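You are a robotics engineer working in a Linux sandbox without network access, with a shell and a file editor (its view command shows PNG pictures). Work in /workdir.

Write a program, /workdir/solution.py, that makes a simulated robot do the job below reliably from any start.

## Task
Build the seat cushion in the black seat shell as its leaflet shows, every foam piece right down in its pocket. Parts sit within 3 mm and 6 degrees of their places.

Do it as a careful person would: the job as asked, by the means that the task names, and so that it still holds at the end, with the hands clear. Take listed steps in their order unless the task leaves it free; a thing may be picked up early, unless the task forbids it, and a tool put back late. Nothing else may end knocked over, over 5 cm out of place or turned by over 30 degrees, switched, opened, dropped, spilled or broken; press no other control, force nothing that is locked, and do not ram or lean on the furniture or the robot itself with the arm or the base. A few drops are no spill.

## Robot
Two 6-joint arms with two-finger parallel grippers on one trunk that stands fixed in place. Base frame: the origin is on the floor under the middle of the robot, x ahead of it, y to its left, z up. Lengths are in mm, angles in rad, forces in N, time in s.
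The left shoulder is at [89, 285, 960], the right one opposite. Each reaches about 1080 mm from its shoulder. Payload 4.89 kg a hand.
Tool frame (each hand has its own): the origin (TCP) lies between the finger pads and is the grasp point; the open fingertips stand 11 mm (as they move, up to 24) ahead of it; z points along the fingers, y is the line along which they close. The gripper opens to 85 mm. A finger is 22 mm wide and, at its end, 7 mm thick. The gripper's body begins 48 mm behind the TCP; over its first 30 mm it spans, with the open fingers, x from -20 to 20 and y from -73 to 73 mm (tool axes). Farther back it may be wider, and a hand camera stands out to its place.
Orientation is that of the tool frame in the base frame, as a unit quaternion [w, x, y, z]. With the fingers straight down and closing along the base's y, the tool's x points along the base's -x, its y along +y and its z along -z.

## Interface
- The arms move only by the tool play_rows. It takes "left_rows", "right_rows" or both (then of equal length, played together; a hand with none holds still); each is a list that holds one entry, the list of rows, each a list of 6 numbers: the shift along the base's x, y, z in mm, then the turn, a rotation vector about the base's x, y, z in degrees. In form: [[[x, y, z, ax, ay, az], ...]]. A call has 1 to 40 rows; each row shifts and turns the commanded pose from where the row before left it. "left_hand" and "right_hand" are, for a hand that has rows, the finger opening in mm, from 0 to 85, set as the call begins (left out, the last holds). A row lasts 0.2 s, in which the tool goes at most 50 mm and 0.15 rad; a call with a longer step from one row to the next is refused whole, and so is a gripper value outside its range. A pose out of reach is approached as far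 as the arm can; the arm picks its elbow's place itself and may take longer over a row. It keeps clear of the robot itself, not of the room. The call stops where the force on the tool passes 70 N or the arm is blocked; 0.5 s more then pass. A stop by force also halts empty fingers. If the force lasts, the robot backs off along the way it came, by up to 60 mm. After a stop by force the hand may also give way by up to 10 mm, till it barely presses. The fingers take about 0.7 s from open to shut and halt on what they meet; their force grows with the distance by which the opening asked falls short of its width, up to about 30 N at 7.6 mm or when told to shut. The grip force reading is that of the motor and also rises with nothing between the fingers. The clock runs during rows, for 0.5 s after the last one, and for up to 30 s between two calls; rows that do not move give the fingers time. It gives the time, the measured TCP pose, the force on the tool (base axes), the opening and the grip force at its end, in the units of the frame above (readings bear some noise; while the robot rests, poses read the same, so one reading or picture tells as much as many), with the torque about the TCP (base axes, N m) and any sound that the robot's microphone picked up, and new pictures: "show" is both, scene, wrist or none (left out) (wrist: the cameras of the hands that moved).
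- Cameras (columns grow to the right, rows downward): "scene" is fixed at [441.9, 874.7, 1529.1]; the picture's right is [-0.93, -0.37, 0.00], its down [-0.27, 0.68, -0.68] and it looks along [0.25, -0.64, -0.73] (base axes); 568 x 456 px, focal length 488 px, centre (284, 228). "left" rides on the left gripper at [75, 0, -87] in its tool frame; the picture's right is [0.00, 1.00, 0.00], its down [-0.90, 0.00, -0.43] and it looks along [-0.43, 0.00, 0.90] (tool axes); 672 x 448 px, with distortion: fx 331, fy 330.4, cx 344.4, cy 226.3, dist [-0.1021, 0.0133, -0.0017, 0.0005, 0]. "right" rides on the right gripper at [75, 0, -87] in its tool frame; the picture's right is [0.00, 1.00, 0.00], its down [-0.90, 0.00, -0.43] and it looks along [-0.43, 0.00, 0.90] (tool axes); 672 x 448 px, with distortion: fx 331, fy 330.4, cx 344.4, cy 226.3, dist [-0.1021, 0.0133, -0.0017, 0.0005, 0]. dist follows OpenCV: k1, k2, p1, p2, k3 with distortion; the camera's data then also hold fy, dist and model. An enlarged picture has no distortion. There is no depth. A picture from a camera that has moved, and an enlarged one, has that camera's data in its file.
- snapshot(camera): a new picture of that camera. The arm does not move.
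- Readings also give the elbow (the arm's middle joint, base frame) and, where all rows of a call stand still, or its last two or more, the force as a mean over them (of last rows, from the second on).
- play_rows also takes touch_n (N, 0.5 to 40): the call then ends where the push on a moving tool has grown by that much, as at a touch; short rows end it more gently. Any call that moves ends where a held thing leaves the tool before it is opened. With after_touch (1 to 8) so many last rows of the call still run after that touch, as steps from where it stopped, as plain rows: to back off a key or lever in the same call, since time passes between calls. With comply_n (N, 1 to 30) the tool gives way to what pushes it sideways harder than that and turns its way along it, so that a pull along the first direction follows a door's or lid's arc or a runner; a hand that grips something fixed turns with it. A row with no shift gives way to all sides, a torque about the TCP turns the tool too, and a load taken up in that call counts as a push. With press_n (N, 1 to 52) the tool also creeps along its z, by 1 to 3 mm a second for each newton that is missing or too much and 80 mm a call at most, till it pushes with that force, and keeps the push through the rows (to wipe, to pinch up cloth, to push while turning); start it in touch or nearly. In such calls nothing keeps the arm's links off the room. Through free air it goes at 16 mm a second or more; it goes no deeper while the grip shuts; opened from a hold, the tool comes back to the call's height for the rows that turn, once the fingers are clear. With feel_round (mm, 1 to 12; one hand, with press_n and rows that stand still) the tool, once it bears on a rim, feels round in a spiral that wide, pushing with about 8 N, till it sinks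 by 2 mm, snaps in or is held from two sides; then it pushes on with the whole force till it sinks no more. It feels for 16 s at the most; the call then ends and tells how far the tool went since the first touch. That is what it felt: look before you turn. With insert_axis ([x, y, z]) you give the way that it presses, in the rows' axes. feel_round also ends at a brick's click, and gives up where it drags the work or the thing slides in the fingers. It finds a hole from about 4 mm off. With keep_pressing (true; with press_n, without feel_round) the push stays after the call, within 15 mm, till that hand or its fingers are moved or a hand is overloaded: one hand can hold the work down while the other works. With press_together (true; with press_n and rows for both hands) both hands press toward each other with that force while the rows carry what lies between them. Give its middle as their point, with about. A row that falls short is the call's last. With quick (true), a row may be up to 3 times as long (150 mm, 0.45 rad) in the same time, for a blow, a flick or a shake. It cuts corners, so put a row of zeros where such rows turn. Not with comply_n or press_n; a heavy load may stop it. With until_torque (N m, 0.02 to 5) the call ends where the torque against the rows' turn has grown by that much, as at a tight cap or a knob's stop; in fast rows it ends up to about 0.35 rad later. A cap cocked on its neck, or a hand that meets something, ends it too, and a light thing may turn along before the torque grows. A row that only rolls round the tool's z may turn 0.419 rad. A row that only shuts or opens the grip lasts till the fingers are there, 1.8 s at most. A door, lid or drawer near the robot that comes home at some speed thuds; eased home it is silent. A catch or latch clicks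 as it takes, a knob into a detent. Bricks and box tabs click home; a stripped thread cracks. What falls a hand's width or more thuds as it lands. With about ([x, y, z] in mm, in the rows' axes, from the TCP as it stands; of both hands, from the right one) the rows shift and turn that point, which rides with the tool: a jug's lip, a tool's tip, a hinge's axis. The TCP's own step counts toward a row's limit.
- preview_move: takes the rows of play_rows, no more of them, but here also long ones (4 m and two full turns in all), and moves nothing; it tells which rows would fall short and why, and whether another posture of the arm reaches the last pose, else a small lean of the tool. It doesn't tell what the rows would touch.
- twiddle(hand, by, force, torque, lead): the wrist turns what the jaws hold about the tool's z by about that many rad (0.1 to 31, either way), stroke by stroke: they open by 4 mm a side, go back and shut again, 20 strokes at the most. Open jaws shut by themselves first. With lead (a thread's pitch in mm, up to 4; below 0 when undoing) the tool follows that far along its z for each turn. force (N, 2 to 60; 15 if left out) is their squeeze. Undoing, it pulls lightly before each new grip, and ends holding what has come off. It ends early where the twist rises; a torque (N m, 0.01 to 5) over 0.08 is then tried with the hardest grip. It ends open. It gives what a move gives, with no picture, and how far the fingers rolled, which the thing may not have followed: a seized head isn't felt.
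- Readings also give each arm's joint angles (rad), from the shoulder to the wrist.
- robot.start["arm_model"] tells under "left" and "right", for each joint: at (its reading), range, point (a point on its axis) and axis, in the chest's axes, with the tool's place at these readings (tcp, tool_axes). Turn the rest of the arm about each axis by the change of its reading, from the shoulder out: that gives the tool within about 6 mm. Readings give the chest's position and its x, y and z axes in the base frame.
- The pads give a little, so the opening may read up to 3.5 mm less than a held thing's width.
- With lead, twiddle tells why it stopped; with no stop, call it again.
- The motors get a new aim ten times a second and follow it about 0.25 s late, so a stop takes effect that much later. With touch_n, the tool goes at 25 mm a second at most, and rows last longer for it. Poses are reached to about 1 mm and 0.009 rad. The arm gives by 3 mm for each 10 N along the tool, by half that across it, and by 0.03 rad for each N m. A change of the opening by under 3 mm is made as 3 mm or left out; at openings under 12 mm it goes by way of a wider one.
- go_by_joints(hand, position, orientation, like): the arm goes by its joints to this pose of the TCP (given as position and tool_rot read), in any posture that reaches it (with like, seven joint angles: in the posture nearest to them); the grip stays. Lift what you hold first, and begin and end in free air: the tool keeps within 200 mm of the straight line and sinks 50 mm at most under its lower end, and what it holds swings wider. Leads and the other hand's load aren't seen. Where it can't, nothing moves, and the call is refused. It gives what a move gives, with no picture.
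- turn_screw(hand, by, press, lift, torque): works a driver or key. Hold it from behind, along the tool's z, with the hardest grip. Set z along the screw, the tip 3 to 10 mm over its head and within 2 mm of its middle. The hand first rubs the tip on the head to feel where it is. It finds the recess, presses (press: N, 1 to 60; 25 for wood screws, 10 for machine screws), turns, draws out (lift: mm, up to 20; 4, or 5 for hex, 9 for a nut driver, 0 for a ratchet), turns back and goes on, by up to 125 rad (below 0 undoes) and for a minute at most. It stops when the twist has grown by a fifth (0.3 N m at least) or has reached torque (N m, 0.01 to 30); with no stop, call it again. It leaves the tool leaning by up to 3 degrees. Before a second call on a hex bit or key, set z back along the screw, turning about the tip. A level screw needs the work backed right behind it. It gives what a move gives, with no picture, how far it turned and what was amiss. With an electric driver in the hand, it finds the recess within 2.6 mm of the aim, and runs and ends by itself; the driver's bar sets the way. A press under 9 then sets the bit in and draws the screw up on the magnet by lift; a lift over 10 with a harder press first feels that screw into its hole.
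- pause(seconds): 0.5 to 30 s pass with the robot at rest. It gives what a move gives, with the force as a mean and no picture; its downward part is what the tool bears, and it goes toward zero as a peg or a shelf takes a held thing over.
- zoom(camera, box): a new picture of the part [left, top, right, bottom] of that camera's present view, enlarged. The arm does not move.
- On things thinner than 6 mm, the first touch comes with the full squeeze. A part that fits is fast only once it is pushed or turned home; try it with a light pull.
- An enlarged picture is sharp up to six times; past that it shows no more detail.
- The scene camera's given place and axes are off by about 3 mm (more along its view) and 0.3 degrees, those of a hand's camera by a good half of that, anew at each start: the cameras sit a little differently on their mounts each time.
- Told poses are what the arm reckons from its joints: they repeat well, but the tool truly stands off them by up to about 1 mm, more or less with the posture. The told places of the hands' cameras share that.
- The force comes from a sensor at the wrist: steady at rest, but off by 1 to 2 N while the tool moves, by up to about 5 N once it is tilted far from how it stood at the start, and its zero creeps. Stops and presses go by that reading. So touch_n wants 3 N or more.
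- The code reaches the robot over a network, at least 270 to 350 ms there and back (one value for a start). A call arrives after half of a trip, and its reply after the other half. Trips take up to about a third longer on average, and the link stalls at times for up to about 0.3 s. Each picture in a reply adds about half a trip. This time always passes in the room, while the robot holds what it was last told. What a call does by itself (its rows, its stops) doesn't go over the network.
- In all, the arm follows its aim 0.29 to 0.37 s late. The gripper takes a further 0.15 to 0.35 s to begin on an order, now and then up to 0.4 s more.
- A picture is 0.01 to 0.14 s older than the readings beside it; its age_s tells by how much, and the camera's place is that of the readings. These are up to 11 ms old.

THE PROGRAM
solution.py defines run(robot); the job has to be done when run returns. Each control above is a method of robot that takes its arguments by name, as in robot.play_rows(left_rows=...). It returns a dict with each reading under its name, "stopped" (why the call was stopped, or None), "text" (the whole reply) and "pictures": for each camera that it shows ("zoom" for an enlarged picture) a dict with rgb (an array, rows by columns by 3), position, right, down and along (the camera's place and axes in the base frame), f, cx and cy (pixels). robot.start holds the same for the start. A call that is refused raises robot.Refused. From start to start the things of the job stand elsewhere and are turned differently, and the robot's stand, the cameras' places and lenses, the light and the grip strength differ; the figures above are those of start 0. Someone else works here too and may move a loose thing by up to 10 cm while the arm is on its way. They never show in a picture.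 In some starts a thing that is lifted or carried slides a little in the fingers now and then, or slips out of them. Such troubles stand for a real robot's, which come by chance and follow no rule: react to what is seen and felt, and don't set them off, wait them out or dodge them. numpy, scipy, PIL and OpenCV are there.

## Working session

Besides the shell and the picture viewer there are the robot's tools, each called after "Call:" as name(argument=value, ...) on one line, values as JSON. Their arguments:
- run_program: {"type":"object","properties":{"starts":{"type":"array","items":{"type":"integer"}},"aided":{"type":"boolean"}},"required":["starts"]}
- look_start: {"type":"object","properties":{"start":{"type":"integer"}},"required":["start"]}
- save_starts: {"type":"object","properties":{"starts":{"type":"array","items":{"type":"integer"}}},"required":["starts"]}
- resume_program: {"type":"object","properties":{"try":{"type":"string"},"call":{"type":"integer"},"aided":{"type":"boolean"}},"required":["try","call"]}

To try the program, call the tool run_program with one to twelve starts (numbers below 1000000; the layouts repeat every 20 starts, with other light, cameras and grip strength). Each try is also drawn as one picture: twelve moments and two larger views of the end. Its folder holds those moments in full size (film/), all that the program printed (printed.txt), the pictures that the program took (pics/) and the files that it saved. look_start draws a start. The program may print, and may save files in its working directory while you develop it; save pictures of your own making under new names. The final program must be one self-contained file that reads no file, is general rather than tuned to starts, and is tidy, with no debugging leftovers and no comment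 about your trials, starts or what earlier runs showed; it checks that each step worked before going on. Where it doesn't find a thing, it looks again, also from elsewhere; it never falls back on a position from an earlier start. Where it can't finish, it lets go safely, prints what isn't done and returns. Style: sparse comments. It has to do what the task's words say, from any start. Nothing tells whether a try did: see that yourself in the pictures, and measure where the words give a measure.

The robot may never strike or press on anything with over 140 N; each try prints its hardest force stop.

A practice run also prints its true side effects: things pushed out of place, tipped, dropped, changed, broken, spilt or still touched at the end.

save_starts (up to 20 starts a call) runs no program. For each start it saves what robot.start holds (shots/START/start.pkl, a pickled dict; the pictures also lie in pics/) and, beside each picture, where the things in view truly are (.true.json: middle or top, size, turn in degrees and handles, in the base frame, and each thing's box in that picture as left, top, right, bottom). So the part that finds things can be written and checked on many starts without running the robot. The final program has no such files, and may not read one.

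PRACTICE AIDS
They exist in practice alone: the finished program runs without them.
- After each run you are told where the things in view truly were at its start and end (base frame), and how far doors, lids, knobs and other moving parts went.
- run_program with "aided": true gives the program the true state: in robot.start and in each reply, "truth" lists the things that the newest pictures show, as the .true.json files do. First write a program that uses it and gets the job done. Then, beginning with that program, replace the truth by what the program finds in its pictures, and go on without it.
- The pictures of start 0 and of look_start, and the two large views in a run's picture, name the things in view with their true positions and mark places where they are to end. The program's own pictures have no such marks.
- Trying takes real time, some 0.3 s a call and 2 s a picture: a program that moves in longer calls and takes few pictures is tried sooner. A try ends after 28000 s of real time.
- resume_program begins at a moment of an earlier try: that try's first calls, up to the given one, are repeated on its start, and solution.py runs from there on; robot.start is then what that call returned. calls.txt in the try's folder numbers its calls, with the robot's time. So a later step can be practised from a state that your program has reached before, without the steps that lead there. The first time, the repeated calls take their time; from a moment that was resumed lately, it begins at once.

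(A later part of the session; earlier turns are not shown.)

```bash
cd /workdir; cp -r src src_029; ./build.sh final; awk 'length>120{print FILENAME": "FNR}' solution.py; grep -n -E "log\(|record\(|#dev|truth|open\(|pickle|import |print\(" solution.py; python -m pyflakes solution.py 2>&1 | head; sed -n 1,119p src/c_view.py; cat src/d_find.py
```

```text
1841 solution.py
7:import contextlib
8:import functools
9:import itertools
10:from dataclasses import dataclass, replace
12:import cv2
13:import numpy as np
14:from scipy.ndimage import uniform_filter
15:from scipy.spatial import ConvexHull
16:from scipy.spatial.transform import Rotation
186:# A hue is log(red / green), log(blue / green). Each colour has a hue relative to the wood's,
211:        chroma = np.log(soft[..., ::2] / soft[..., 1:2])
213:        self.chroma = chroma - np.log(self.wood[::2] / self.wood[1])
219:        middle = np.array(WOOD if hint is None else np.log(hint[::2] / hint[1]))
397:    level = np.log(view.rgb.mean(2) + 8)
1793:                print(f"A {fallen.name} has left the fingers; looking for it.")
1839:        print(f"Not done: {trouble}. Not in their pockets: {', '.join(empty) or 'none known'}.")
python3.13: No module named pyflakes
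class View:
    """A picture with its camera, its colours taken relative to the bench's wood."""

    def __init__(self, picture, wood=None):
        self.rgb = cv2.GaussianBlur(picture["rgb"].astype(np.float32), (0, 0), 0.7)
        self.height, self.width = self.rgb.shape[:2]
        self.eye = np.array(picture["position"], float)
        self.axes = np.array([picture[k] for k in ("right", "down", "along")], float)
        self.focal = np.array([picture["f"], picture.get("fy", picture["f"])])
        self.centre = np.array([picture["cx"], picture["cy"]]) - 0.5
        self.dist = np.array(picture.get("dist", np.zeros(5)), float)
        self.open = np.ones(self.rgb.shape[:2], np.uint8)
        self.masks = {}
        soft = cv2.GaussianBlur(self.rgb, (0, 0), 0.7) + 3
        chroma = np.log(soft[..., ::2] / soft[..., 1:2])
        self.wood = self.wood_colour(soft, chroma, wood)
        self.chroma = chroma - np.log(self.wood[::2] / self.wood[1])
        self.light = soft[..., 1] / self.wood[1]

    @staticmethod
    def wood_colour(soft, chroma, hint):
        soft, chroma = soft[::3, ::3].reshape(-1, 3), chroma[::3, ::3].reshape(-1, 2)
        middle = np.array(WOOD if hint is None else np.log(hint[::2] / hint[1]))
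        for radius in (0.17, 0.12, 0.09) if hint is None else (0.09,):
            near = (np.linalg.norm(chroma - middle, axis=1) < radius) & (soft[:, 1] > 45)
            if near.sum() < 200:
                return np.exp([middle[0], 0, middle[1]]) * 100
            middle = np.median(chroma[near], axis=0)
        return np.exp([middle[0], 0, middle[1]]) * np.median(soft[near, 1])

    def flat(self, points):
        local = (np.asarray(points, float) - self.eye) @ self.axes.T
        return local[..., :2] / np.maximum(local[..., 2:], 1e-3)

    def project(self, points):
        xy = self.flat(points)
        k1, k2, p1, p2, k3 = self.dist
        x, y = xy[..., 0], xy[..., 1]
        r2 = np.minimum(x * x + y * y, 2.5)
        g = 1 + r2 * (k1 + r2 * (k2 + r2 * k3))
        skew = np.stack([2 * p1 * x * y + p2 * (r2 + 2 * x * x), 2 * p2 * x * y + p1 * (r2 + 2 * y * y)], -1)
        bent = xy * g[..., None] + np.clip(skew, -0.05, 0.05)
        return np.clip(bent * self.focal + self.centre, -5000, 5000)

    def ground(self, pixel, z):
        xy = (np.array(pixel, float) - self.centre) / self.focal
        x, y = cv2.undistortPoints(xy.reshape(1, 1, 2), np.eye(3), self.dist)[0, 0]
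        ray = np.array([x, y, 1.0]) @ self.axes
        return self.eye + ray * (z - self.eye[2]) / min(ray[2], -0.02)

    def scale(self, point):
        """Pixels to the mm at that point."""
        return self.focal[0] / max((point - self.eye) @ self.axes[2], 20.0)

    @staticmethod
    def sample(image, pixels):
        pixels = np.asarray(pixels, np.float32)
        if pixels.ndim == 2:
            return View.sample(image, pixels[None])[0]
        return cv2.remap(image, pixels[..., 0], pixels[..., 1], cv2.INTER_LINEAR)

    def mask(self, colour):
        """How much each pixel looks like that colour, from 0 to 1."""
        if colour not in self.masks:
            hue, tolerance, darkest, lightest = COLOURS[colour]
            hue = np.array(hue, np.float32)
            vivid = np.clip(self.chroma @ hue / (hue @ hue + 1e-9), 0.85, 1.5) if hue @ hue > 0.3 else 1.0
            off = np.hypot(self.chroma[..., 0] - vivid * hue[0], self.chroma[..., 1] - vivid * hue[1])
            m = np.clip(0.5 + (tolerance - off) / 0.12, 0, 1)
            if colour == "black":
                m = np.maximum(m, self.light < 0.17)
            m = m * np.clip(0.5 + np.minimum(self.light - darkest, lightest - self.light) / 0.14, 0, 1)
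            self.masks[colour] = m.astype(np.float32)
        return self.masks[colour]

    def paint(self, shapes, grow=0):
        """The pixels covered by these (boxes, pose) pairs."""
        image = np.zeros((self.height, self.width), np.uint8)
        for boxes, T in shapes:
            for box in boxes:
                rim = apply(T, box_outline(self, box, T))
                if ((rim - self.eye) @ self.axes[2]).min() > 5:
                    pixels = self.project(subdivide(rim, 10.0)[0])
                    cv2.fillPoly(image, [np.round(pixels * 8).astype(np.int32)], 1, shift=3)
        return cv2.dilate(image, np.ones((2 * grow + 1,) * 2, np.uint8)) if grow else image

    def hide(self, shapes, grow=3):
        self.open = self.open & (1 - self.paint(shapes, grow))

    def visible(self, pixels, allowed=None):
        allowed = self.open if allowed is None else allowed
        u, v = np.round(pixels).astype(int).T
        inside = (u > 2) & (v > 2) & (u < self.width - 3) & (v < self.height - 3)
        return inside & (allowed[v.clip(0, self.height - 1), u.clip(0, self.width - 1)] > 0)


def box_outline(view, box, T):
    """The polygon, in the body's frame, along which the box's outline is seen."""
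    points = box.corners(box.radius)
    if box.radius:
        ray = apply(inverse(T), view.eye) - points
        far = np.linalg.norm(ray, axis=1, keepdims=True)
        ray /= far
        u = np.cross(ray, [0.36, 0.48, 0.8])
        u /= np.linalg.norm(u, axis=1, keepdims=True)
        angles = np.linspace(0, 2 * np.pi, 28 if box.radius > 3 else 8, endpoint=False)[:, None, None]
        lift = np.minimum(box.radius / far, 0.9)
        ring = np.sqrt(1 - lift ** 2) * (np.cos(angles) * u + np.sin(angles) * np.cross(ray, u)) + lift * ray
        points = (points + box.radius * ring).reshape(-1, 3)
    flat = np.clip(view.flat(apply(T, points)), -50, 50).astype(np.float32)
    return points[cv2.convexHull(flat, returnPoints=False)[:, 0]]


def subdivide(polygon, step):
    """Evenly spaced points (and the corners, for coarse steps) on a polygon, with its direction there."""
    closed = np.vstack([polygon, polygon[:1]])
    sides = np.diff(closed, axis=0)
    lengths = np.linalg.norm(sides, axis=1) + 1e-9
    ends = np.concatenate([[0], np.cumsum(lengths)])
def plan_map(views, evidence, z, cell):
    """The views' evidence laid out on the level plane at z, over the room ahead of the robot."""
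    xs, ys = np.arange(150, 1250, cell), np.arange(-650, 950, cell)
    grid = np.stack([*np.meshgrid(xs, ys), np.full((len(ys), len(xs)), z)], -1)
    total, count = np.zeros((2, len(ys), len(xs)), np.float32)
    for view, image in zip(views, evidence):
        pixels = view.project(grid)
        total += view.sample(image * view.open, pixels)
        count += view.sample(view.open.astype(np.float32), pixels)
    return total / np.sqrt(np.maximum(count, 1)), xs, ys


def find_shell(views, levels):
    """The shell's rough pose from its dark patch on the bench, and how well that matches."""
    cell, half = 6.0, 35
    evidence = [v.mask("black") - v.mask("wood") for v in views]
    span = np.arange(-half, half + 1) * cell
    patch = np.stack([*np.meshgrid(span, span), np.full((len(span),) * 2, 3.0)], -1)
    templates = {}
    for yaw in range(0, 360, 5):
        off = np.min([box.distance(apply(pose(yaw=-yaw), patch)) for box in SHELL.boxes[:2]], axis=0)
        inside, ring = (off < 0) * np.where(off > -25, 1, 0.3), (off > 0) & (off < 25)
        templates[yaw] = (inside / inside.sum() - ring / ring.sum()).astype(np.float32) / 2
    best = (-1, None)
    for z in levels:
        plan, xs, ys = plan_map(views, evidence, z + 10, cell)
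        for yaw, template in templates.items():
            _, score, _, (u, v) = cv2.minMaxLoc(cv2.matchTemplate(plan, template, cv2.TM_CCORR))
            if score > best[0]:
                best = (score, pose((xs[u + half], ys[v + half], z), yaw))
    return best[1], best[0]


def shell_guesses(views, last):
    yield last
    yield find_shell(views, [last[2, 3]])[0]


def find_leaflet(views, shell):
    """The pose of the leaflet's sheet, which stands behind the shell, or None."""
    edge = [(y, 0) for y in np.linspace(-195, 195, 14)]
    inner = [(y, 9) for y, _ in edge] + [(s * 203, h) for s in (-1, 1) for h in np.linspace(15, 280, 9)]
    outer = [(y, -12) for y, _ in edge] + [(s * 222, h) for s in (-1, 1) for h in np.linspace(15, 280, 9)]
    inner, outer = (np.array([(0, y, h) for y, h in p]) for p in (inner, outer))
    whites = [cv2.blur(v.mask("white"), (3, 3)) * v.open for v in views]
    best = (0.0, shifted(pose(shell[:3, 3]), [280, 0, 0]))
    for span, cell, turns in ((np.array([220, 300]), 10, range(-20, 21, 4)), (np.array([15, 15]), 3, range(-3, 4))):
        around = best[1]
        xs, ys = (np.arange(-s, s + 1, cell) for s in span)
        spots = np.stack(np.meshgrid(xs, ys, 0), -1).reshape(-1, 3) + around[:3, 3]
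        for turn in turns:
            T = pose(yaw=yaw_of(around) + turn, pitch=LEAFLET_LEAN)
            score = 0
            for view, white in zip(views, whites):
                a, b = (view.project(spots[:, None] + apply(T, p)) for p in (inner, outer))
                seen = view.sample(view.open, b)
                score = score + (seen * view.sample(white, a) * (1 - view.sample(white, b))).mean(1)
            if score.max() > best[0]:
                best = (score.max(), shifted(T, spots[score.argmax()]))
    return best[1] if best[0] > 0.7 else None


def cover(view, body, T):
    """Of the body's patch in the picture: the share in view, and of that the shares of its colour and of wood."""
    _, pixels, _ = outline(view, body.boxes, T, 7.0)
    middle = view.project(apply(T, body.middle))
    pixels = np.vstack([middle + k * (pixels - middle) for k in (0.2, 0.45, 0.65, 0.82)])
    seen = view.visible(pixels)
    if not seen.any():
        return 0.0, 0.0, 0.0
    return (seen.mean(), *(float(view.sample(view.mask(c), pixels[seen]).mean()) for c in (body.colour, "wood")))


def match(view, evidence, body, seed, attitudes, radius):
    """Tries the body in each attitude round a pixel; gives (contrast along the outline, pose), best first."""
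    found = []
    for A in attitudes:
        middle = apply(A, body.middle)
        T = shifted(A, view.ground(seed, middle[2]) - middle)
        scale = view.scale(T[:3, 3])
        _, pixels, normals = outline(view, body.boxes, T, 8.0)
        span = np.linspace(-radius, radius, 2 * int(radius / 3) + 1) * scale
        shifts = np.stack(np.meshgrid(span, span), -1).reshape(-1, 1, 2)
        step = max(3.5 * scale, 2.0) * normals
        score = (view.sample(evidence, shifts + pixels - step) - view.sample(evidence, shifts + pixels + step)).mean(1)
        k = score.argmax()
        found.append((score[k], shifted(A, view.ground(seed + shifts[k, 0], middle[2]) - middle)))
    return sorted(found, key=lambda f: -f[0])


def patches(view, body, left, level, near, within):
    """Middles of the thickest patches in the picture left, each of which the caller may rub out."""
    for _ in range(14):
        depth = cv2.distanceTransform(np.pad((left > 0.5).astype(np.uint8), 1), cv2.DIST_L2, 3)[1:-1, 1:-1]
        tops = np.argwhere((depth == cv2.dilate(depth, np.ones((7, 7)))) & (depth >= 3))
        for v, u in tops[np.argsort(-depth[tuple(tops.T)])][:300]:
            spot = view.ground((u, v), level + body.height / 2)
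            if np.hypot(*(spot - near)[:2]) < within and 6 < depth[v, u] / view.scale(spot) < 50:
                yield np.array([u, v], float)
                cv2.circle(left, (int(u), int(v)), int(depth[v, u] * 1.3 + 2), 0, -1)
                break
        else:
            return


def on_wood(view, body, T):
    """Whether the bench shows round the part's foot."""
    x, y = np.array(body.boxes[0].size[:2]) / 2 + 10
    ring, _ = subdivide(np.array([[x, y, 0], [-x, y, 0], [-x, -y, 0], [x, -y, 0]]), 8.0)
    pixels = view.project(apply(T, ring))
    pixels = pixels[view.visible(pixels, view.open & (1 - view.paint([(body.boxes, T)], 2)))]
    return len(pixels) > 3 and view.sample(view.mask("wood"), pixels).mean() > 0.25


def find_standing(view, kind, level, near, within, known, shell):
    """Poses of the parts of this kind that stand upright on the bench in this picture."""
    body = on_bench(kind)
    left = view.mask(kind.colour) * view.open
    evidence = np.maximum(left, view.mask(body.colour) * view.open * (1 - view.paint([(SHELL.boxes, shell)], 4)))
    left = left * (1 - view.paint(known, 4))
    yaws = np.arange(0, 360 / kind.turns, 12 if kind is GUIDE else 15)
    attitudes = [pose((0, 0, level), yaw) for yaw in yaws]
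    found = []
    for seed in patches(view, body, left, level, near, within):
        score, T = match(view, evidence, body, seed, attitudes, 48 if kind is GUIDE else 21)[0]
        if score < 0.4:
            continue
        result = fit([view], body, T, (20, 20, 1.5, 0, 0, 20), reaches=(10, 7, 5, 3, 2))
        seen, filled, _ = cover(view, body, result.T)
        if result.share > 0.66 and seen > 0.7 and filled > 0.85 and cover(view, kind, result.T)[1] > 0.45 \
                and on_wood(view, body, result.T) and all(gap(result.T, F) > 22 for F in found):
            found.append(result.T)
            left *= 1 - view.paint([(body.boxes, result.T)], 3)
    return found


def alike(body, shapes):
    return [shape for shape in shapes if shape[0] is body.boxes]


def unexplained(view, body, known, shell):
    """1 where the body's colour shows that no known part accounts for, -1 where none does, 0 where it can't be told."""
    colour = view.mask(body.colour)
    value = colour - (1 - colour) * (1 - 0.8 * view.paint(known, 1))
    if body.colour == "grey":
        # A guide's shaded sides are as dark as the shell.
        shaded = np.maximum(colour, view.mask("black")) * np.clip((0.68 - view.light) / 0.12, 0, 1)
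        value += shaded * (np.where(view.paint([(SHELL.boxes, shell)], 6), -0.1, 0.6) - value)
    return (value * view.open * (1 - view.paint(alike(body, known), 4))).astype(np.float32)


def likely_spots(views, evidence, middle, span):
    """Places round middle where the views agree that something is, the likeliest first."""
    xs = np.arange(-span, span + 1, 8.0)
    grid = np.stack(np.meshgrid(xs, xs, np.arange(4, 125, 8.0)), -1) + middle
    votes = [view.sample(image, view.project(grid.reshape(len(xs), -1, 3))) for view, image in zip(views, evidence)]
    votes = sum(np.minimum(vote, 3 * vote) for vote in votes).clip(0).reshape(grid.shape[:3])
    score = uniform_filter(votes, 3)
    for _ in range(60):
        if score.max() < 0.7:
            return
        near = np.linalg.norm(grid - grid.reshape(-1, 3)[score.argmax()], axis=-1) < 75
        yield np.average(grid[near], 0, votes[near] ** 3)
        score[near] = 0


def rays_round(view, image, spot, radius):
    """Rays from the camera through a disc round the spot, each with the picture's value."""
    span = np.arange(-radius, radius, 5.0)
    disc = np.stack(np.meshgrid(span, span), -1).reshape(-1, 2)
    plane = np.linalg.svd([spot - view.eye])[2][1:]
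    points = spot + disc[np.hypot(*disc.T) < radius] @ plane
    weight = view.sample(cv2.GaussianBlur(image, (0, 0), 1.5 * view.scale(spot)), view.project(points))
    telling = np.abs(weight) > 0.05
    return view.eye, (points - view.eye)[telling].astype(np.float32), weight[telling]


def overlap(rays, body, turns, middles):
    """For each pose of the body, the sum of the values of the rays that meet it."""
    total = np.zeros(len(turns))
    for eye, ways, weight in rays:
        origin = np.einsum("nji,nj->ni", turns, eye - middles) + body.middle
        slowness = 1 / (turns.transpose(2, 0, 1).astype(np.float32) @ ways.T + 1e-6)
        meets = False
        for box in body.boxes:
            a, b = ((corner - origin).T[..., None].astype(np.float32) * slowness
                    for corner in box.corners(0.12 * box.radius)[[0, -1]])
            meets = meets | (np.minimum(a, b).max(0) < np.maximum(a, b).min(0))
        total += meets @ weight
    return total


def find_lying(views, evidence, body, spot, hidden):
    """The pose of a part that lies anyhow at about that spot, or None."""
    radius = np.linalg.norm([*body.boxes[0].size[:2], body.height]) / 2 + 20
    rays = [rays_round(view, image, spot, radius) for view, image in zip(views, evidence)]
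    random = np.random.default_rng(0)
    turns = Rotation.from_quat(random.normal(size=(3000, 4))).as_matrix()
    middles = random.normal(spot, radius / 12 * np.array([1, 1, 2]), (3000, 3))
    best = np.argsort(-overlap(rays, body, turns, middles))[:24]
    turns, middles = turns[best], middles[best]
    for size in np.geomspace(1, 0.12, 16):
        steps = random.normal(0, size, (24, 16, 6))
        steps[:, 0] = 0
        turns = Rotation.from_rotvec(0.25 * steps[..., :3].reshape(-1, 3)).as_matrix() @ turns.repeat(16, 0)
        middles = 5 * steps[..., 3:].reshape(-1, 3) + middles.repeat(16, 0)
        score = overlap(rays, body, turns, middles)
        best = score.reshape(24, 16).argmax(1) + 16 * np.arange(24)
        turns, middles, score = turns[best], middles[best], score[best]
    centre = body.height / 2 * UP
    flips = [np.eye(4)] + [pose(centre, roll=180) @ pose(-centre)] * (body.turns == 2)
    results = []
    for k, flip in itertools.product(np.argsort(-score)[:5], flips):
        T = pose(middles[k] - turns[k] @ body.middle)
        T[:3, :3] = turns[k]
        results.append(fit(views, body, T @ flip, (4, 4, 4, 6, 6, 6), reaches=(7, 5, 3, 2, 1.5), hidden=hidden))
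    result = max(results, key=lambda r: r.share * r.count * (1 + 0.05 * r.T[2, 2]))
    explained = score.max() / (sum(weight.clip(0).sum() for _, _, weight in rays) + 1)
    log("   lying", body.colour, spot, vec(result.T), "lean", lean_of(result.T), result.share, result.count, explained)  #dev
    return result.T if result.share > 0.55 and result.count > 50 and explained > 0.5 else None
```

Call:
run_program(starts=[400,401,402,403,404,405,406,407,408,409,410,411])

```text
start 400: the program ran to its end; ended at 749 s after 272 calls; force stops 0; side effects: none; picture: runs/030_start400/film.png
truly, at the start (base frame, mm): black seat shell middle [720.0, 219.0, 748.0], turned -90.0 degrees; green foam cell middle [579.0, 442.0, 768.0], turned 43.0 degrees; blue foam cell middle [698.0, 553.0, 765.0], turned 170.0 degrees; green foam cell middle [904.0, 1.0, 768.0], turned -21.0 degrees; green foam cell middle [904.0, 358.0, 768.0], turned -102.0 degrees; green foam cell middle [716.0, -84.0, 768.0], turned 178.0 degrees; yellow foam cell middle [693.0, 443.0, 762.0], turned 85.0 degrees; blue foam cell middle [903.0, 246.0, 765.0], turned 42.0 degrees; green foam cell middle [931.0, 87.0, 768.0], turned -134.0 degrees; blue foam cell middle [591.0, 550.0, 765.0], turned -41.0 degrees; yellow foam cell middle [892.0, -100.0, 762.0], turned 150.0 degrees; yellow foam cell middle [875.0, 574.0, 762.0], turned 1.0 degrees; blue foam cell middle [848.0, 490.0, 765.0], turned -135.0 degrees; grey hip guide middle [646.0, -144.0, 781.0], turned -164.0 degrees; grey hip guide middle [807.0, -11.0, 781.0], turned -176.0 degrees; orange knee pommel middle [701.0, 6.0, 782.0], turned 41.0 degrees
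truly, at the end (base frame, mm): black seat shell middle [655.0, 240.0, 748.0], turned -90.0 degrees; green foam cell middle [618.0, 327.0, 774.0], turned 0.0 degrees; blue foam cell middle [675.0, 211.0, 771.0], turned 180.0 degrees; green foam cell middle [617.0, 211.0, 774.0], turned -1.0 degrees; green foam cell middle [676.0, 327.0, 774.0], turned -91.0 degrees; green foam cell middle [675.0, 152.0, 774.0], turned 180.0 degrees; yellow foam cell middle [734.0, 269.0, 768.0], turned 90.0 degrees; blue foam cell middle [734.0, 152.0, 771.0], turned 0.0 degrees; green foam cell middle [617.0, 153.0, 774.0], turned -91.0 degrees; blue foam cell middle [734.0, 327.0, 771.0], turned 0.0 degrees; yellow foam cell middle [676.0, 269.0, 768.0], turned 180.0 degrees; yellow foam cell middle [734.0, 210.0, 768.0], turned 0.0 degrees; blue foam cell middle [618.0, 269.0, 771.0], turned -91.0 degrees; grey hip guide middle [706.0, 371.0, 787.0], turned -90.0 degrees; grey hip guide middle [704.0, 108.0, 787.0], turned -90.0 degrees; orange knee pommel middle [568.0, 240.0, 788.0], turned 90.0 degrees

start 401: the program ran to its end; ended at 634 s after 233 calls; force stops 0; side effects: none; picture: runs/030_start401/film.png
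truly, at the start (base frame, mm): black seat shell middle [579.0, 160.0, 748.0], turned -90.0 degrees; green foam cell middle [555.0, 376.0, 768.0], turned 83.0 degrees; blue foam cell middle [562.0, 451.0, 765.0], turned -86.0 degrees; green foam cell middle [664.0, -146.0, 768.0], turned -102.0 degrees; green foam cell middle [644.0, 426.0, 768.0], turned 107.0 degrees; green foam cell middle [660.0, -44.0, 768.0], turned 158.0 degrees; yellow foam cell middle [461.0, 423.0, 762.0], turned 38.0 degrees; blue foam cell middle [466.0, 537.0, 765.0], turned -44.0 degrees; green foam cell middle [778.0, 74.0, 768.0], turned -155.0 degrees; blue foam cell middle [565.0, 546.0, 765.0], turned -161.0 degrees; yellow foam cell middle [768.0, -38.0, 762.0], turned -29.0 degrees; yellow foam cell middle [769.0, 207.0, 762.0], turned -6.0 degrees; blue foam cell middle [735.0, 528.0, 765.0], turned -18.0 degrees; grey hip guide middle [417.0, 90.0, 781.0], turned 14.0 degrees; grey hip guide middle [542.0, -115.0, 781.0], turned -86.0 degrees; orange knee pommel middle [867.0, -199.0, 782.0], turned 0.0 degrees
truly, at the end (base frame, mm): black seat shell middle [579.0, 160.0, 748.0], turned -90.0 degrees; green foam cell middle [542.0, 131.0, 774.0], turned 90.0 degrees; blue foam cell middle [658.0, 247.0, 771.0], turned -90.0 degrees; green foam cell middle [542.0, 247.0, 774.0], turned -90.0 degrees; green foam cell middle [542.0, 73.0, 774.0], turned 90.0 degrees; green foam cell middle [600.0, 247.0, 774.0], turned -180.0 degrees; yellow foam cell middle [601.0, 189.0, 768.0], turned 0.0 degrees; blue foam cell middle [600.0, 131.0, 771.0], turned 0.0 degrees; green foam cell middle [600.0, 73.0, 774.0], turned -180.0 degrees; blue foam cell middle [658.0, 73.0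, 771.0], turned 180.0 degrees; yellow foam cell middle [658.0, 131.0, 768.0], turned 0.0 degrees; yellow foam cell middle [658.0, 189.0, 768.0], turned 0.0 degrees; blue foam cell middle [542.0, 189.0, 771.0], turned 0.0 degrees; grey hip guide middle [629.0, 28.0, 787.0], turned 90.0 degrees; grey hip guide middle [629.0, 291.0, 787.0], turned -90.0 degrees; orange knee pommel middle [492.0, 160.0, 788.0], turned -90.0 degrees

start 402: the program ran to its end; ended at 629 s after 232 calls; force stops 0; side effects: none; picture: runs/030_start402/film.png
truly, at the start (base frame, mm): black seat shell middle [579.0, 160.0, 748.0], turned -90.0 degrees; green foam cell middle [509.0, 356.0, 768.0], turned -80.0 degrees; blue foam cell middle [502.0, 547.0, 765.0], turned 104.0 degrees; green foam cell middle [703.0, -81.0, 768.0], turned 95.0 degrees; green foam cell middle [550.0, 444.0, 768.0], turned 54.0 degrees; green foam cell middle [419.0, 148.0, 768.0], turned -82.0 degrees; yellow foam cell middle [597.0, 361.0, 762.0], turned 7.0 degrees; blue foam cell middle [748.0, 127.0, 765.0], turned -113.0 degrees; green foam cell middle [601.0, -87.0, 768.0], turned -81.0 degrees; blue foam cell middle [448.0, 445.0, 765.0], turned -151.0 degrees; yellow foam cell middle [462.0, -39.0, 762.0], turned -174.0 degrees; yellow foam cell middle [714.0, 511.0, 762.0], turned 27.0 degrees; blue foam cell middle [730.0, 410.0, 765.0], turned -13.0 degrees; grey hip guide middle [516.0, -178.0, 781.0], turned -33.0 degrees; grey hip guide middle [839.0, -112.0, 781.0], turned -167.0 degrees; orange knee pommel middle [706.0, -158.0, 782.0], turned -150.0 degrees
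truly, at the end (base frame, mm): black seat shell middle [579.0, 160.0, 748.0], turned -90.0 degrees; green foam cell middle [542.0, 247.0, 774.0], turned -90.0 degrees; blue foam cell middle [542.0, 189.0, 771.0], turned 90.0 degrees; green foam cell middle [542.0, 73.0, 774.0], turned 180.0 degrees; green foam cell middle [542.0, 131.0, 774.0], turned 90.0 degrees; green foam cell middle [600.0, 73.0, 774.0], turned -90.0 degrees; yellow foam cell middle [658.0, 189.0, 768.0], turned 0.0 degrees; blue foam cell middle [658.0, 72.0, 771.0], turned -90.0 degrees; green foam cell middle [600.0, 247.0, 774.0], turned -90.0 degrees; blue foam cell middle [658.0, 247.0, 771.0], turned -180.0 degrees; yellow foam cell middle [658.0, 130.0, 768.0], turned 180.0 degrees; yellow foam cell middle [600.0, 189.0, 768.0], turned 0.0 degrees; blue foam cell middle [600.0, 131.0, 771.0], turned 0.0 degrees; grey hip guide middle [629.0, 291.0, 787.0], turned -90.0 degrees; grey hip guide middle [629.0, 28.0, 787.0], turned -90.0 degrees; orange knee pommel middle [492.0, 160.0, 788.0], turned 90.0 degrees

start 403: the program ran to its end; ended at 700 s after 256 calls; force stops 0; side effects: none; picture: runs/030_start403/film.png
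truly, at the start (base frame, mm): black seat shell middle [729.0, 160.0, 748.0], turned -90.0 degrees; green foam cell middle [598.0, 444.0, 768.0], turned 14.0 degrees; blue foam cell middle [917.0, 285.0, 765.0], turned -33.0 degrees; green foam cell middle [933.0, 136.0, 768.0], turned -160.0 degrees; green foam cell middle [886.0, 393.0, 768.0], turned -8.0 degrees; green foam cell middle [584.0, -33.0, 768.0], turned -178.0 degrees; yellow foam cell middle [777.0, 410.0, 762.0], turned 129.0 degrees; blue foam cell middle [685.0, 400.0, 765.0], turned 143.0 degrees; green foam cell middle [1004.0, -111.0, 768.0], turned 2.0 degrees; blue foam cell middle [934.0, 508.0, 765.0], turned -118.0 degrees; yellow foam cell middle [681.0, -60.0, 762.0], turned 81.0 degrees; yellow foam cell middle [679.0, 503.0, 762.0], turned -106.0 degrees; blue foam cell middle [850.0, 545.0, 765.0], turned 79.0 degrees; grey hip guide middle [636.0, -206.0, 781.0], turned -75.0 degrees; grey hip guide middle [821.0, -59.0, 781.0], turned 58.0 degrees; orange knee pommel middle [804.0, -207.0, 782.0], turned 111.0 degrees
truly, at the end (base frame, mm): black seat shell middle [729.0, 160.0, 748.0], turned -90.0 degrees; green foam cell middle [692.0, 247.0, 774.0], turned 0.0 degrees; blue foam cell middle [808.0, 73.0, 771.0], turned 0.0 degrees; green foam cell middle [692.0, 131.0, 774.0], turned 180.0 degrees; green foam cell middle [750.0, 73.0, 774.0], turned 0.0 degrees; green foam cell middle [750.0, 247.0, 774.0], turned 180.0 degrees; yellow foam cell middle [808.0, 189.0, 768.0], turned 90.0 degrees; blue foam cell middle [808.0, 247.0, 771.0], turned -180.0 degrees; green foam cell middle [692.0, 73.0, 774.0], turned 0.0 degrees; blue foam cell middle [692.0, 189.0,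 771.0], turned -90.0 degrees; yellow foam cell middle [750.0, 189.0, 768.0], turned 90.0 degrees; yellow foam cell middle [808.0, 131.0, 768.0], turned -90.0 degrees; blue foam cell middle [750.0, 131.0, 771.0], turned 90.0 degrees; grey hip guide middle [779.0, 291.0, 787.0], turned -90.0 degrees; grey hip guide middle [779.0, 28.0, 787.0], turned 90.0 degrees; orange knee pommel middle [641.0, 160.0, 788.0], turned 90.0 degrees

start 404: the program ran to its end; ended at 629 s after 236 calls; force stops 0; side effects: none; picture: runs/030_start404/film.png
truly, at the start (base frame, mm): black seat shell middle [445.0, 97.0, 748.0], turned -97.0 degrees; green foam cell middle [364.0, 375.0, 768.0], turned -39.0 degrees; blue foam cell middle [658.0, 225.0, 765.0], turned 173.0 degrees; green foam cell middle [524.0, -270.0, 768.0], turned -17.0 degrees; green foam cell middle [658.0, 329.0, 768.0], turned -97.0 degrees; green foam cell middle [625.0, -128.0, 768.0], turned 107.0 degrees; yellow foam cell middle [476.0, 312.0, 762.0], turned -60.0 degrees; blue foam cell middle [632.0, 135.0, 765.0], turned 145.0 degrees; green foam cell middle [628.0, 55.0, 768.0], turned -93.0 degrees; blue foam cell middle [492.0, 412.0, 765.0], turned 171.0 degrees; yellow foam cell middle [689.0, -277.0, 762.0], turned -111.0 degrees; yellow foam cell middle [580.0, 421.0, 762.0], turned 167.0 degrees; blue foam cell middle [516.0, 494.0, 765.0], turned 179.0 degrees; grey hip guide middle [425.0, -131.0, 781.0], turned 64.0 degrees; grey hip guide middle [439.0, -246.0, 781.0], turned 157.0 degrees; orange knee pommel middle [531.0, -185.0, 782.0], turned -138.0 degrees
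truly, at the end (base frame, mm): black seat shell middle [445.0, 97.0, 748.0], turned -97.0 degrees; green foam cell middle [405.0, 72.0, 774.0], turned -7.0 degrees; blue foam cell middle [513.0, 1.0, 771.0], turned 173.0 degrees; green foam cell middle [399.0, 15.0, 774.0], turned -97.0 degrees; green foam cell middle [419.0, 188.0, 774.0], turned -97.0 degrees; green foam cell middle [455.0, 8.0, 774.0], turned 83.0 degrees; yellow foam cell middle [527.0, 116.0, 768.0], turned -97.0 degrees; blue foam cell middle [535.0, 174.0, 771.0], turned 173.0 degrees; green foam cell middle [477.0, 181.0, 774.0], turned -97.0 degrees; blue foam cell middle [412.0, 130.0, 771.0], turned 173.0 degrees; yellow foam cell middle [470.0, 123.0, 768.0], turned -96.0 degrees; yellow foam cell middle [520.0, 59.0, 768.0], turned 173.0 degrees; blue foam cell middle [462.0, 65.0, 771.0], turned 173.0 degrees; grey hip guide middle [510.0, 221.0, 787.0], turned 83.0 degrees; grey hip guide middle [480.0, -39.0, 787.0], turned 83.0 degrees; orange knee pommel middle [359.0, 108.0, 788.0], turned -96.0 degrees

start 405: the program ran to its end; ended at 650 s after 238 calls; force stops 0; side effects: none; picture: runs/030_start405/film.png
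truly, at the start (base frame, mm): black seat shell middle [471.0, 111.0, 748.0], turned -89.0 degrees; green foam cell middle [340.0, 334.0, 768.0], turned 32.0 degrees; blue foam cell middle [540.0, 381.0, 765.0], turned -61.0 degrees; green foam cell middle [567.0, -111.0, 768.0], turned -18.0 degrees; green foam cell middle [673.0, 490.0, 768.0], turned 47.0 degrees; green foam cell middle [361.0, -148.0, 768.0], turned -105.0 degrees; yellow foam cell middle [651.0, 140.0, 762.0], turned -145.0 degrees; blue foam cell middle [432.0, 372.0, 765.0], turned -126.0 degrees; green foam cell middle [803.0, -179.0, 768.0], turned -1.0 degrees; blue foam cell middle [346.0, 487.0, 765.0], turned -153.0 degrees; yellow foam cell middle [530.0, -266.0, 762.0], turned 81.0 degrees; yellow foam cell middle [533.0, 511.0, 762.0], turned 141.0 degrees; blue foam cell middle [629.0, 376.0, 765.0], turned 17.0 degrees; grey hip guide middle [318.0, 17.0, 781.0], turned -176.0 degrees; grey hip guide middle [595.0, -183.0, 781.0], turned -80.0 degrees; orange knee pommel middle [361.0, -269.0, 782.0], turned 142.0 degrees
truly, at the end (base frame, mm): black seat shell middle [471.0, 111.0, 748.0], turned -89.0 degrees; green foam cell middle [493.0, 25.0, 774.0], turned 1.0 degrees; blue foam cell middle [548.0, 200.0, 771.0], turned -89.0 degrees; green foam cell middle [432.0, 198.0, 774.0], turned -89.0 degrees; green foam cell middle [435.0, 24.0, 774.0], turned 91.0 degrees; green foam cell middle [490.0, 198.0, 774.0], turned -89.0 degrees; yellow foam cell middle [549.0, 141.0, 768.0], turned -179.0 degrees; blue foam cell middle [552.0, 26.0, 771.0], turned -89.0 degrees; green foam cell middle [434.0, 82.0, 774.0], turned 2.0 degrees; blue foam cell middle [433.0,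 140.0, 771.0], turned -179.0 degrees; yellow foam cell middle [550.0, 83.0, 768.0], turned 91.0 degrees; yellow foam cell middle [492.0, 140.0, 768.0], turned -179.0 degrees; blue foam cell middle [492.0, 82.0, 771.0], turned 1.0 degrees; grey hip guide middle [523.0, -19.0, 787.0], turned -89.0 degrees; grey hip guide middle [518.0, 243.0, 787.0], turned -89.0 degrees; orange knee pommel middle [383.0, 109.0, 788.0], turned 91.0 degrees

start 406: the program ran to its end; ended at 635 s after 235 calls; force stops 0; side effects: none; picture: runs/030_start406/film.png
truly, at the start (base frame, mm): black seat shell middle [511.0, 113.0, 748.0], turned -91.0 degrees; green foam cell middle [402.0, 490.0, 768.0], turned 137.0 degrees; blue foam cell middle [549.0, 316.0, 765.0], turned -98.0 degrees; green foam cell middle [525.0, -96.0, 768.0], turned -112.0 degrees; green foam cell middle [622.0, 357.0, 768.0], turned -92.0 degrees; green foam cell middle [321.0, -59.0, 768.0], turned -96.0 degrees; yellow foam cell middle [483.0, 473.0, 762.0], turned 93.0 degrees; blue foam cell middle [356.0, 360.0, 765.0], turned 71.0 degrees; green foam cell middle [383.0, -170.0, 768.0], turned -168.0 degrees; blue foam cell middle [351.0, 247.0, 765.0], turned 92.0 degrees; yellow foam cell middle [628.0, -153.0, 762.0], turned -71.0 degrees; yellow foam cell middle [327.0, 70.0, 762.0], turned -163.0 degrees; blue foam cell middle [589.0, 495.0, 765.0], turned -55.0 degrees; grey hip guide middle [627.0, -269.0, 781.0], turned -131.0 degrees; grey hip guide middle [476.0, -207.0, 781.0], turned 170.0 degrees; orange knee pommel middle [738.0, -232.0, 782.0], turned -73.0 degrees
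truly, at the end (base frame, mm): black seat shell middle [511.0, 113.0, 748.0], turned -91.0 degrees; green foam cell middle [472.0, 27.0, 774.0], turned 179.0 degrees; blue foam cell middle [588.0, 24.0, 771.0], turned -92.0 degrees; green foam cell middle [533.0, 200.0, 774.0], turned -91.0 degrees; green foam cell middle [473.0, 85.0, 774.0], turned -91.0 degrees; green foam cell middle [529.0, 25.0, 774.0], turned -91.0 degrees; yellow foam cell middle [533.0, 141.0, 768.0], turned 89.0 degrees; blue foam cell middle [531.0, 83.0, 771.0], turned 89.0 degrees; green foam cell middle [475.0, 201.0, 774.0], turned 179.0 degrees; blue foam cell middle [591.0, 198.0, 771.0], turned 89.0 degrees; yellow foam cell middle [589.0, 82.0, 768.0], turned -91.0 degrees; yellow foam cell middle [591.0, 140.0, 768.0], turned 179.0 degrees; blue foam cell middle [474.0, 143.0, 771.0], turned -91.0 degrees; grey hip guide middle [564.0, 243.0, 787.0], turned -91.0 degrees; grey hip guide middle [558.0, -20.0, 787.0], turned 89.0 degrees; orange knee pommel middle [423.0, 115.0, 788.0], turned 88.0 degrees

start 407: the program ran to its end; ended at 729 s after 260 calls; force stops 0; side effects: none; picture: runs/030_start407/film.png
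truly, at the start (base frame, mm): black seat shell middle [711.0, 183.0, 748.0], turned -173.0 degrees; green foam cell middle [602.0, 419.0, 768.0], turned -140.0 degrees; blue foam cell middle [749.0, 545.0, 765.0], turned -86.0 degrees; green foam cell middle [616.0, -18.0, 768.0], turned -103.0 degrees; green foam cell middle [845.0, 369.0, 768.0], turned -170.0 degrees; green foam cell middle [523.0, -16.0, 768.0], turned 131.0 degrees; yellow foam cell middle [719.0, 465.0, 762.0], turned 141.0 degrees; blue foam cell middle [527.0, 557.0, 765.0], turned 38.0 degrees; green foam cell middle [712.0, -36.0, 768.0], turned -61.0 degrees; blue foam cell middle [627.0, 522.0, 765.0], turned 18.0 degrees; yellow foam cell middle [749.0, -164.0, 762.0], turned -25.0 degrees; yellow foam cell middle [884.0, 553.0, 762.0], turned 125.0 degrees; blue foam cell middle [884.0, 469.0, 765.0], turned -106.0 degrees; grey hip guide middle [563.0, -90.0, 781.0], turned -90.0 degrees; grey hip guide middle [571.0, -160.0, 781.0], turned 74.0 degrees; orange knee pommel middle [838.0, -59.0, 782.0], turned -112.0 degrees
truly, at the end (base frame, mm): black seat shell middle [711.0, 183.0, 748.0], turned -173.0 degrees; green foam cell middle [678.0, 216.0, 774.0], turned -172.0 degrees; blue foam cell middle [685.0, 158.0, 771.0], turned -83.0 degrees; green foam cell middle [620.0, 209.0, 774.0], turned -173.0 degrees; green foam cell middle [627.0, 151.0, 774.0], turned -173.0 degrees; green foam cell middle [793.0, 230.0, 774.0], turned 97.0 degrees; yellow foam cell middle [750.0, 108.0, 768.0], turned -173.0 degrees; blue foam cell middle [807.0, 115.0, 771.0], turned 7.0 degrees; green foam cell middle [800.0, 172.0, 774.0], turned -83.0 degrees; blue foam cell middle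 [735.0, 223.0, 771.0], turned 7.0 degrees; yellow foam cell middle [743.0, 165.0, 768.0], turned 7.0 degrees; yellow foam cell middle [692.0, 101.0, 768.0], turned 97.0 degrees; blue foam cell middle [635.0, 93.0, 771.0], turned -83.0 degrees; grey hip guide middle [847.0, 149.0, 787.0], turned -173.0 degrees; grey hip guide middle [587.0, 117.0, 787.0], turned 7.0 degrees; orange knee pommel middle [700.0, 269.0, 788.0], turned -173.0 degrees

start 408: the program ran to its end; ended at 648 s after 235 calls; force stops 0; side effects: none; picture: runs/030_start408/film.png
truly, at the start (base frame, mm): black seat shell middle [726.0, 156.0, 748.0], turned -97.0 degrees; green foam cell middle [551.0, 53.0, 768.0], turned -79.0 degrees; blue foam cell middle [533.0, 272.0, 765.0], turned -139.0 degrees; green foam cell middle [536.0, -49.0, 768.0], turned -148.0 degrees; green foam cell middle [863.0, 528.0, 768.0], turned 14.0 degrees; green foam cell middle [828.0, -192.0, 768.0], turned 86.0 degrees; yellow foam cell middle [835.0, 402.0, 762.0], turned 62.0 degrees; blue foam cell middle [622.0, 453.0, 765.0], turned 107.0 degrees; green foam cell middle [659.0, -192.0, 768.0], turned 91.0 degrees; blue foam cell middle [556.0, 541.0, 765.0], turned -35.0 degrees; yellow foam cell middle [522.0, 175.0, 762.0], turned 149.0 degrees; yellow foam cell middle [742.0, 387.0, 762.0], turned -96.0 degrees; blue foam cell middle [769.0, 542.0, 765.0], turned 142.0 degrees; grey hip guide middle [744.0, -124.0, 781.0], turned -157.0 degrees; grey hip guide middle [562.0, -162.0, 781.0], turned 63.0 degrees; orange knee pommel middle [905.0, -157.0, 782.0], turned 172.0 degrees
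truly, at the end (base frame, mm): black seat shell middle [726.0, 156.0, 748.0], turned -97.0 degrees; green foam cell middle [757.0, 240.0, 774.0], turned -97.0 degrees; blue foam cell middle [743.0, 125.0, 771.0], turned 173.0 degrees; green foam cell middle [736.0, 67.0, 774.0], turned 173.0 degrees; green foam cell middle [685.0, 132.0, 774.0], turned -7.0 degrees; green foam cell middle [679.0, 74.0, 774.0], turned 83.0 degrees; yellow foam cell middle [801.0, 118.0, 768.0], turned 83.0 degrees; blue foam cell middle [794.0, 60.0, 771.0], turned 83.0 degrees; green foam cell middle [699.0, 247.0, 774.0], turned 83.0 degrees; blue foam cell middle [815.0, 233.0, 771.0], turned -7.0 degrees; yellow foam cell middle [750.0, 182.0, 768.0], turned 173.0 degrees; yellow foam cell middle [808.0, 175.0, 768.0], turned -97.0 degrees; blue foam cell middle [692.0, 190.0, 771.0], turned 173.0 degrees; grey hip guide middle [760.0, 20.0, 787.0], turned -96.0 degrees; grey hip guide middle [791.0, 281.0, 787.0], turned 84.0 degrees; orange knee pommel middle [640.0, 167.0, 788.0], turned -97.0 degrees

start 409: the program ran to its end; ended at 691 s after 254 calls; force stops 0; side effects: none; picture: runs/030_start409/film.png
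truly, at the start (base frame, mm): black seat shell middle [626.0, 177.0, 748.0], turned -89.0 degrees; green foam cell middle [491.0, 387.0, 768.0], turned 180.0 degrees; blue foam cell middle [677.0, 507.0, 765.0], turned 35.0 degrees; green foam cell middle [825.0, -82.0, 768.0], turned 36.0 degrees; green foam cell middle [508.0, 538.0, 768.0], turned -157.0 degrees; green foam cell middle [489.0, -32.0, 768.0], turned 155.0 degrees; yellow foam cell middle [466.0, 307.0, 762.0], turned 4.0 degrees; blue foam cell middle [803.0, 276.0, 765.0], turned -139.0 degrees; green foam cell middle [824.0, 138.0, 768.0], turned -69.0 degrees; blue foam cell middle [567.0, 396.0, 765.0], turned 70.0 degrees; yellow foam cell middle [606.0, -100.0, 762.0], turned -99.0 degrees; yellow foam cell middle [718.0, 416.0, 762.0], turned 119.0 degrees; blue foam cell middle [815.0, 474.0, 765.0], turned -121.0 degrees; grey hip guide middle [838.0, -219.0, 781.0], turned -54.0 degrees; grey hip guide middle [692.0, -173.0, 781.0], turned 92.0 degrees; orange knee pommel middle [720.0, -82.0, 782.0], turned 94.0 degrees
truly, at the end (base frame, mm): black seat shell middle [626.0, 177.0, 748.0], turned -89.0 degrees; green foam cell middle [648.0, 91.0, 774.0], turned -179.0 degrees; blue foam cell middle [588.0, 205.0, 771.0], turned 1.0 degrees; green foam cell middle [591.0, 90.0, 774.0], turned 1.0 degrees; green foam cell middle [589.0, 148.0, 774.0], turned -179.0 degrees; green foam cell middle [587.0, 264.0, 774.0], turned -179.0 degrees; yellow foam cell middle [705.0, 150.0, 768.0], turned 1.0 degrees; blue foam cell middle [703.0, 266.0, 771.0], turned -179.0 degrees; green foam cell middle [645.0, 265.0, 774.0], turned -89.0 degrees; blue foam cell middle [706.0, 92.0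, 771.0], turned 91.0 degrees; yellow foam cell middle [646.0, 206.0, 768.0], turned -89.0 degrees; yellow foam cell middle [704.0, 208.0, 768.0], turned 91.0 degrees; blue foam cell middle [647.0, 148.0, 771.0], turned -89.0 degrees; grey hip guide middle [678.0, 47.0, 787.0], turned -89.0 degrees; grey hip guide middle [673.0, 310.0, 787.0], turned 91.0 degrees; orange knee pommel middle [538.0, 175.0, 788.0], turned 91.0 degrees
A green cell has left the fingers; looking for it.
A green cell has left the fingers; looking for it.

start 410: the program ran to its end; ended at 657 s after 232 calls; force stops 0; side effects: none; picture: runs/030_start410/film.png
truly, at the start (base frame, mm): black seat shell middle [479.0, 110.0, 748.0], turned -90.0 degrees; green foam cell middle [322.0, 212.0, 768.0], turned 81.0 degrees; blue foam cell middle [455.0, 333.0, 765.0], turned 177.0 degrees; green foam cell middle [760.0, -265.0, 768.0], turned 84.0 degrees; green foam cell middle [497.0, 416.0, 768.0], turned 102.0 degrees; green foam cell middle [399.0, -110.0, 768.0], turned -109.0 degrees; yellow foam cell middle [347.0, 384.0, 762.0], turned 112.0 degrees; blue foam cell middle [651.0, 240.0, 765.0], turned -58.0 degrees; green foam cell middle [625.0, -163.0, 768.0], turned -122.0 degrees; blue foam cell middle [347.0, 478.0, 765.0], turned -93.0 degrees; yellow foam cell middle [445.0, -249.0, 762.0], turned -32.0 degrees; yellow foam cell middle [607.0, 408.0, 762.0], turned 176.0 degrees; blue foam cell middle [646.0, 60.0, 765.0], turned 72.0 degrees; grey hip guide middle [332.0, -218.0, 781.0], turned 36.0 degrees; grey hip guide middle [536.0, -239.0, 781.0], turned -19.0 degrees; orange knee pommel middle [481.0, -116.0, 782.0], turned 154.0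 degrees
truly, at the end (base frame, mm): black seat shell middle [479.0, 110.0, 748.0], turned -90.0 degrees; green foam cell middle [500.0, 23.0, 774.0], turned 90.0 degrees; blue foam cell middle [558.0, 197.0, 771.0], turned -180.0 degrees; green foam cell middle [442.0, 23.0, 774.0], turned 90.0 degrees; green foam cell middle [442.0, 81.0, 774.0], turned 91.0 degrees; green foam cell middle [442.0, 197.0, 774.0], turned -90.0 degrees; yellow foam cell middle [558.0, 81.0, 768.0], turned 90.0 degrees; blue foam cell middle [442.0, 139.0, 771.0], turned -90.0 degrees; green foam cell middle [500.0, 197.0, 774.0], turned -90.0 degrees; blue foam cell middle [500.0, 81.0, 771.0], turned -90.0 degrees; yellow foam cell middle [500.0, 139.0, 768.0], turned 0.0 degrees; yellow foam cell middle [558.0, 139.0, 768.0], turned -180.0 degrees; blue foam cell middle [558.0, 23.0, 771.0], turned 91.0 degrees; grey hip guide middle [529.0, 241.0, 787.0], turned 90.0 degrees; grey hip guide middle [529.0, -22.0, 787.0], turned -90.0 degrees; orange knee pommel middle [392.0, 110.0, 788.0], turned -90.0 degrees

start 411: the program ran to its end; ended at 630 s after 232 calls; force stops 0; side effects: none; picture: runs/030_start411/film.png
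truly, at the start (base frame, mm): black seat shell middle [517.0, 205.0, 748.0], turned -90.0 degrees; green foam cell middle [388.0, 451.0, 768.0], turned -115.0 degrees; blue foam cell middle [485.0, 443.0, 765.0], turned -104.0 degrees; green foam cell middle [398.0, -127.0, 768.0], turned -130.0 degrees; green foam cell middle [643.0, 555.0, 768.0], turned 125.0 degrees; green foam cell middle [403.0, -22.0, 768.0], turned 28.0 degrees; yellow foam cell middle [585.0, 443.0, 762.0], turned 131.0 degrees; blue foam cell middle [680.0, 369.0, 765.0], turned -178.0 degrees; green foam cell middle [677.0, -107.0, 768.0], turned -65.0 degrees; blue foam cell middle [477.0, 581.0, 765.0], turned -35.0 degrees; yellow foam cell middle [774.0, -108.0, 762.0], turned -94.0 degrees; yellow foam cell middle [684.0, 440.0, 762.0], turned -95.0 degrees; blue foam cell middle [387.0, 537.0, 765.0], turned 56.0 degrees; grey hip guide middle [511.0, -53.0, 781.0], turned 58.0 degrees; grey hip guide middle [652.0, -1.0, 781.0], turned -61.0 degrees; orange knee pommel middle [706.0, 297.0, 782.0], turned -159.0 degrees
truly, at the end (base frame, mm): black seat shell middle [517.0, 205.0, 748.0], turned -90.0 degrees; green foam cell middle [479.0, 176.0, 774.0], turned -90.0 degrees; blue foam cell middle [596.0, 292.0, 771.0], turned -90.0 degrees; green foam cell middle [480.0, 292.0, 774.0], turned -90.0 degrees; green foam cell middle [479.0, 118.0, 774.0], turned 90.0 degrees; green foam cell middle [538.0, 292.0, 774.0], turned 0.0 degrees; yellow foam cell middle [596.0, 176.0, 768.0], turned 90.0 degrees; blue foam cell middle [480.0, 235.0, 771.0], turned -90.0 degrees; green foam cell middle [537.0, 118.0, 774.0], turned -91.0 degrees; blue foam cell middle [595.0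, 118.0, 771.0], turned 0.0 degrees; yellow foam cell middle [538.0, 233.0, 768.0], turned -90.0 degrees; yellow foam cell middle [596.0, 233.0, 768.0], turned -90.0 degrees; blue foam cell middle [537.0, 176.0, 771.0], turned 90.0 degrees; grey hip guide middle [567.0, 336.0, 787.0], turned 90.0 degrees; grey hip guide middle [566.0, 73.0, 787.0], turned -90.0 degrees; orange knee pommel middle [429.0, 206.0, 788.0], turned -90.0 degrees
```

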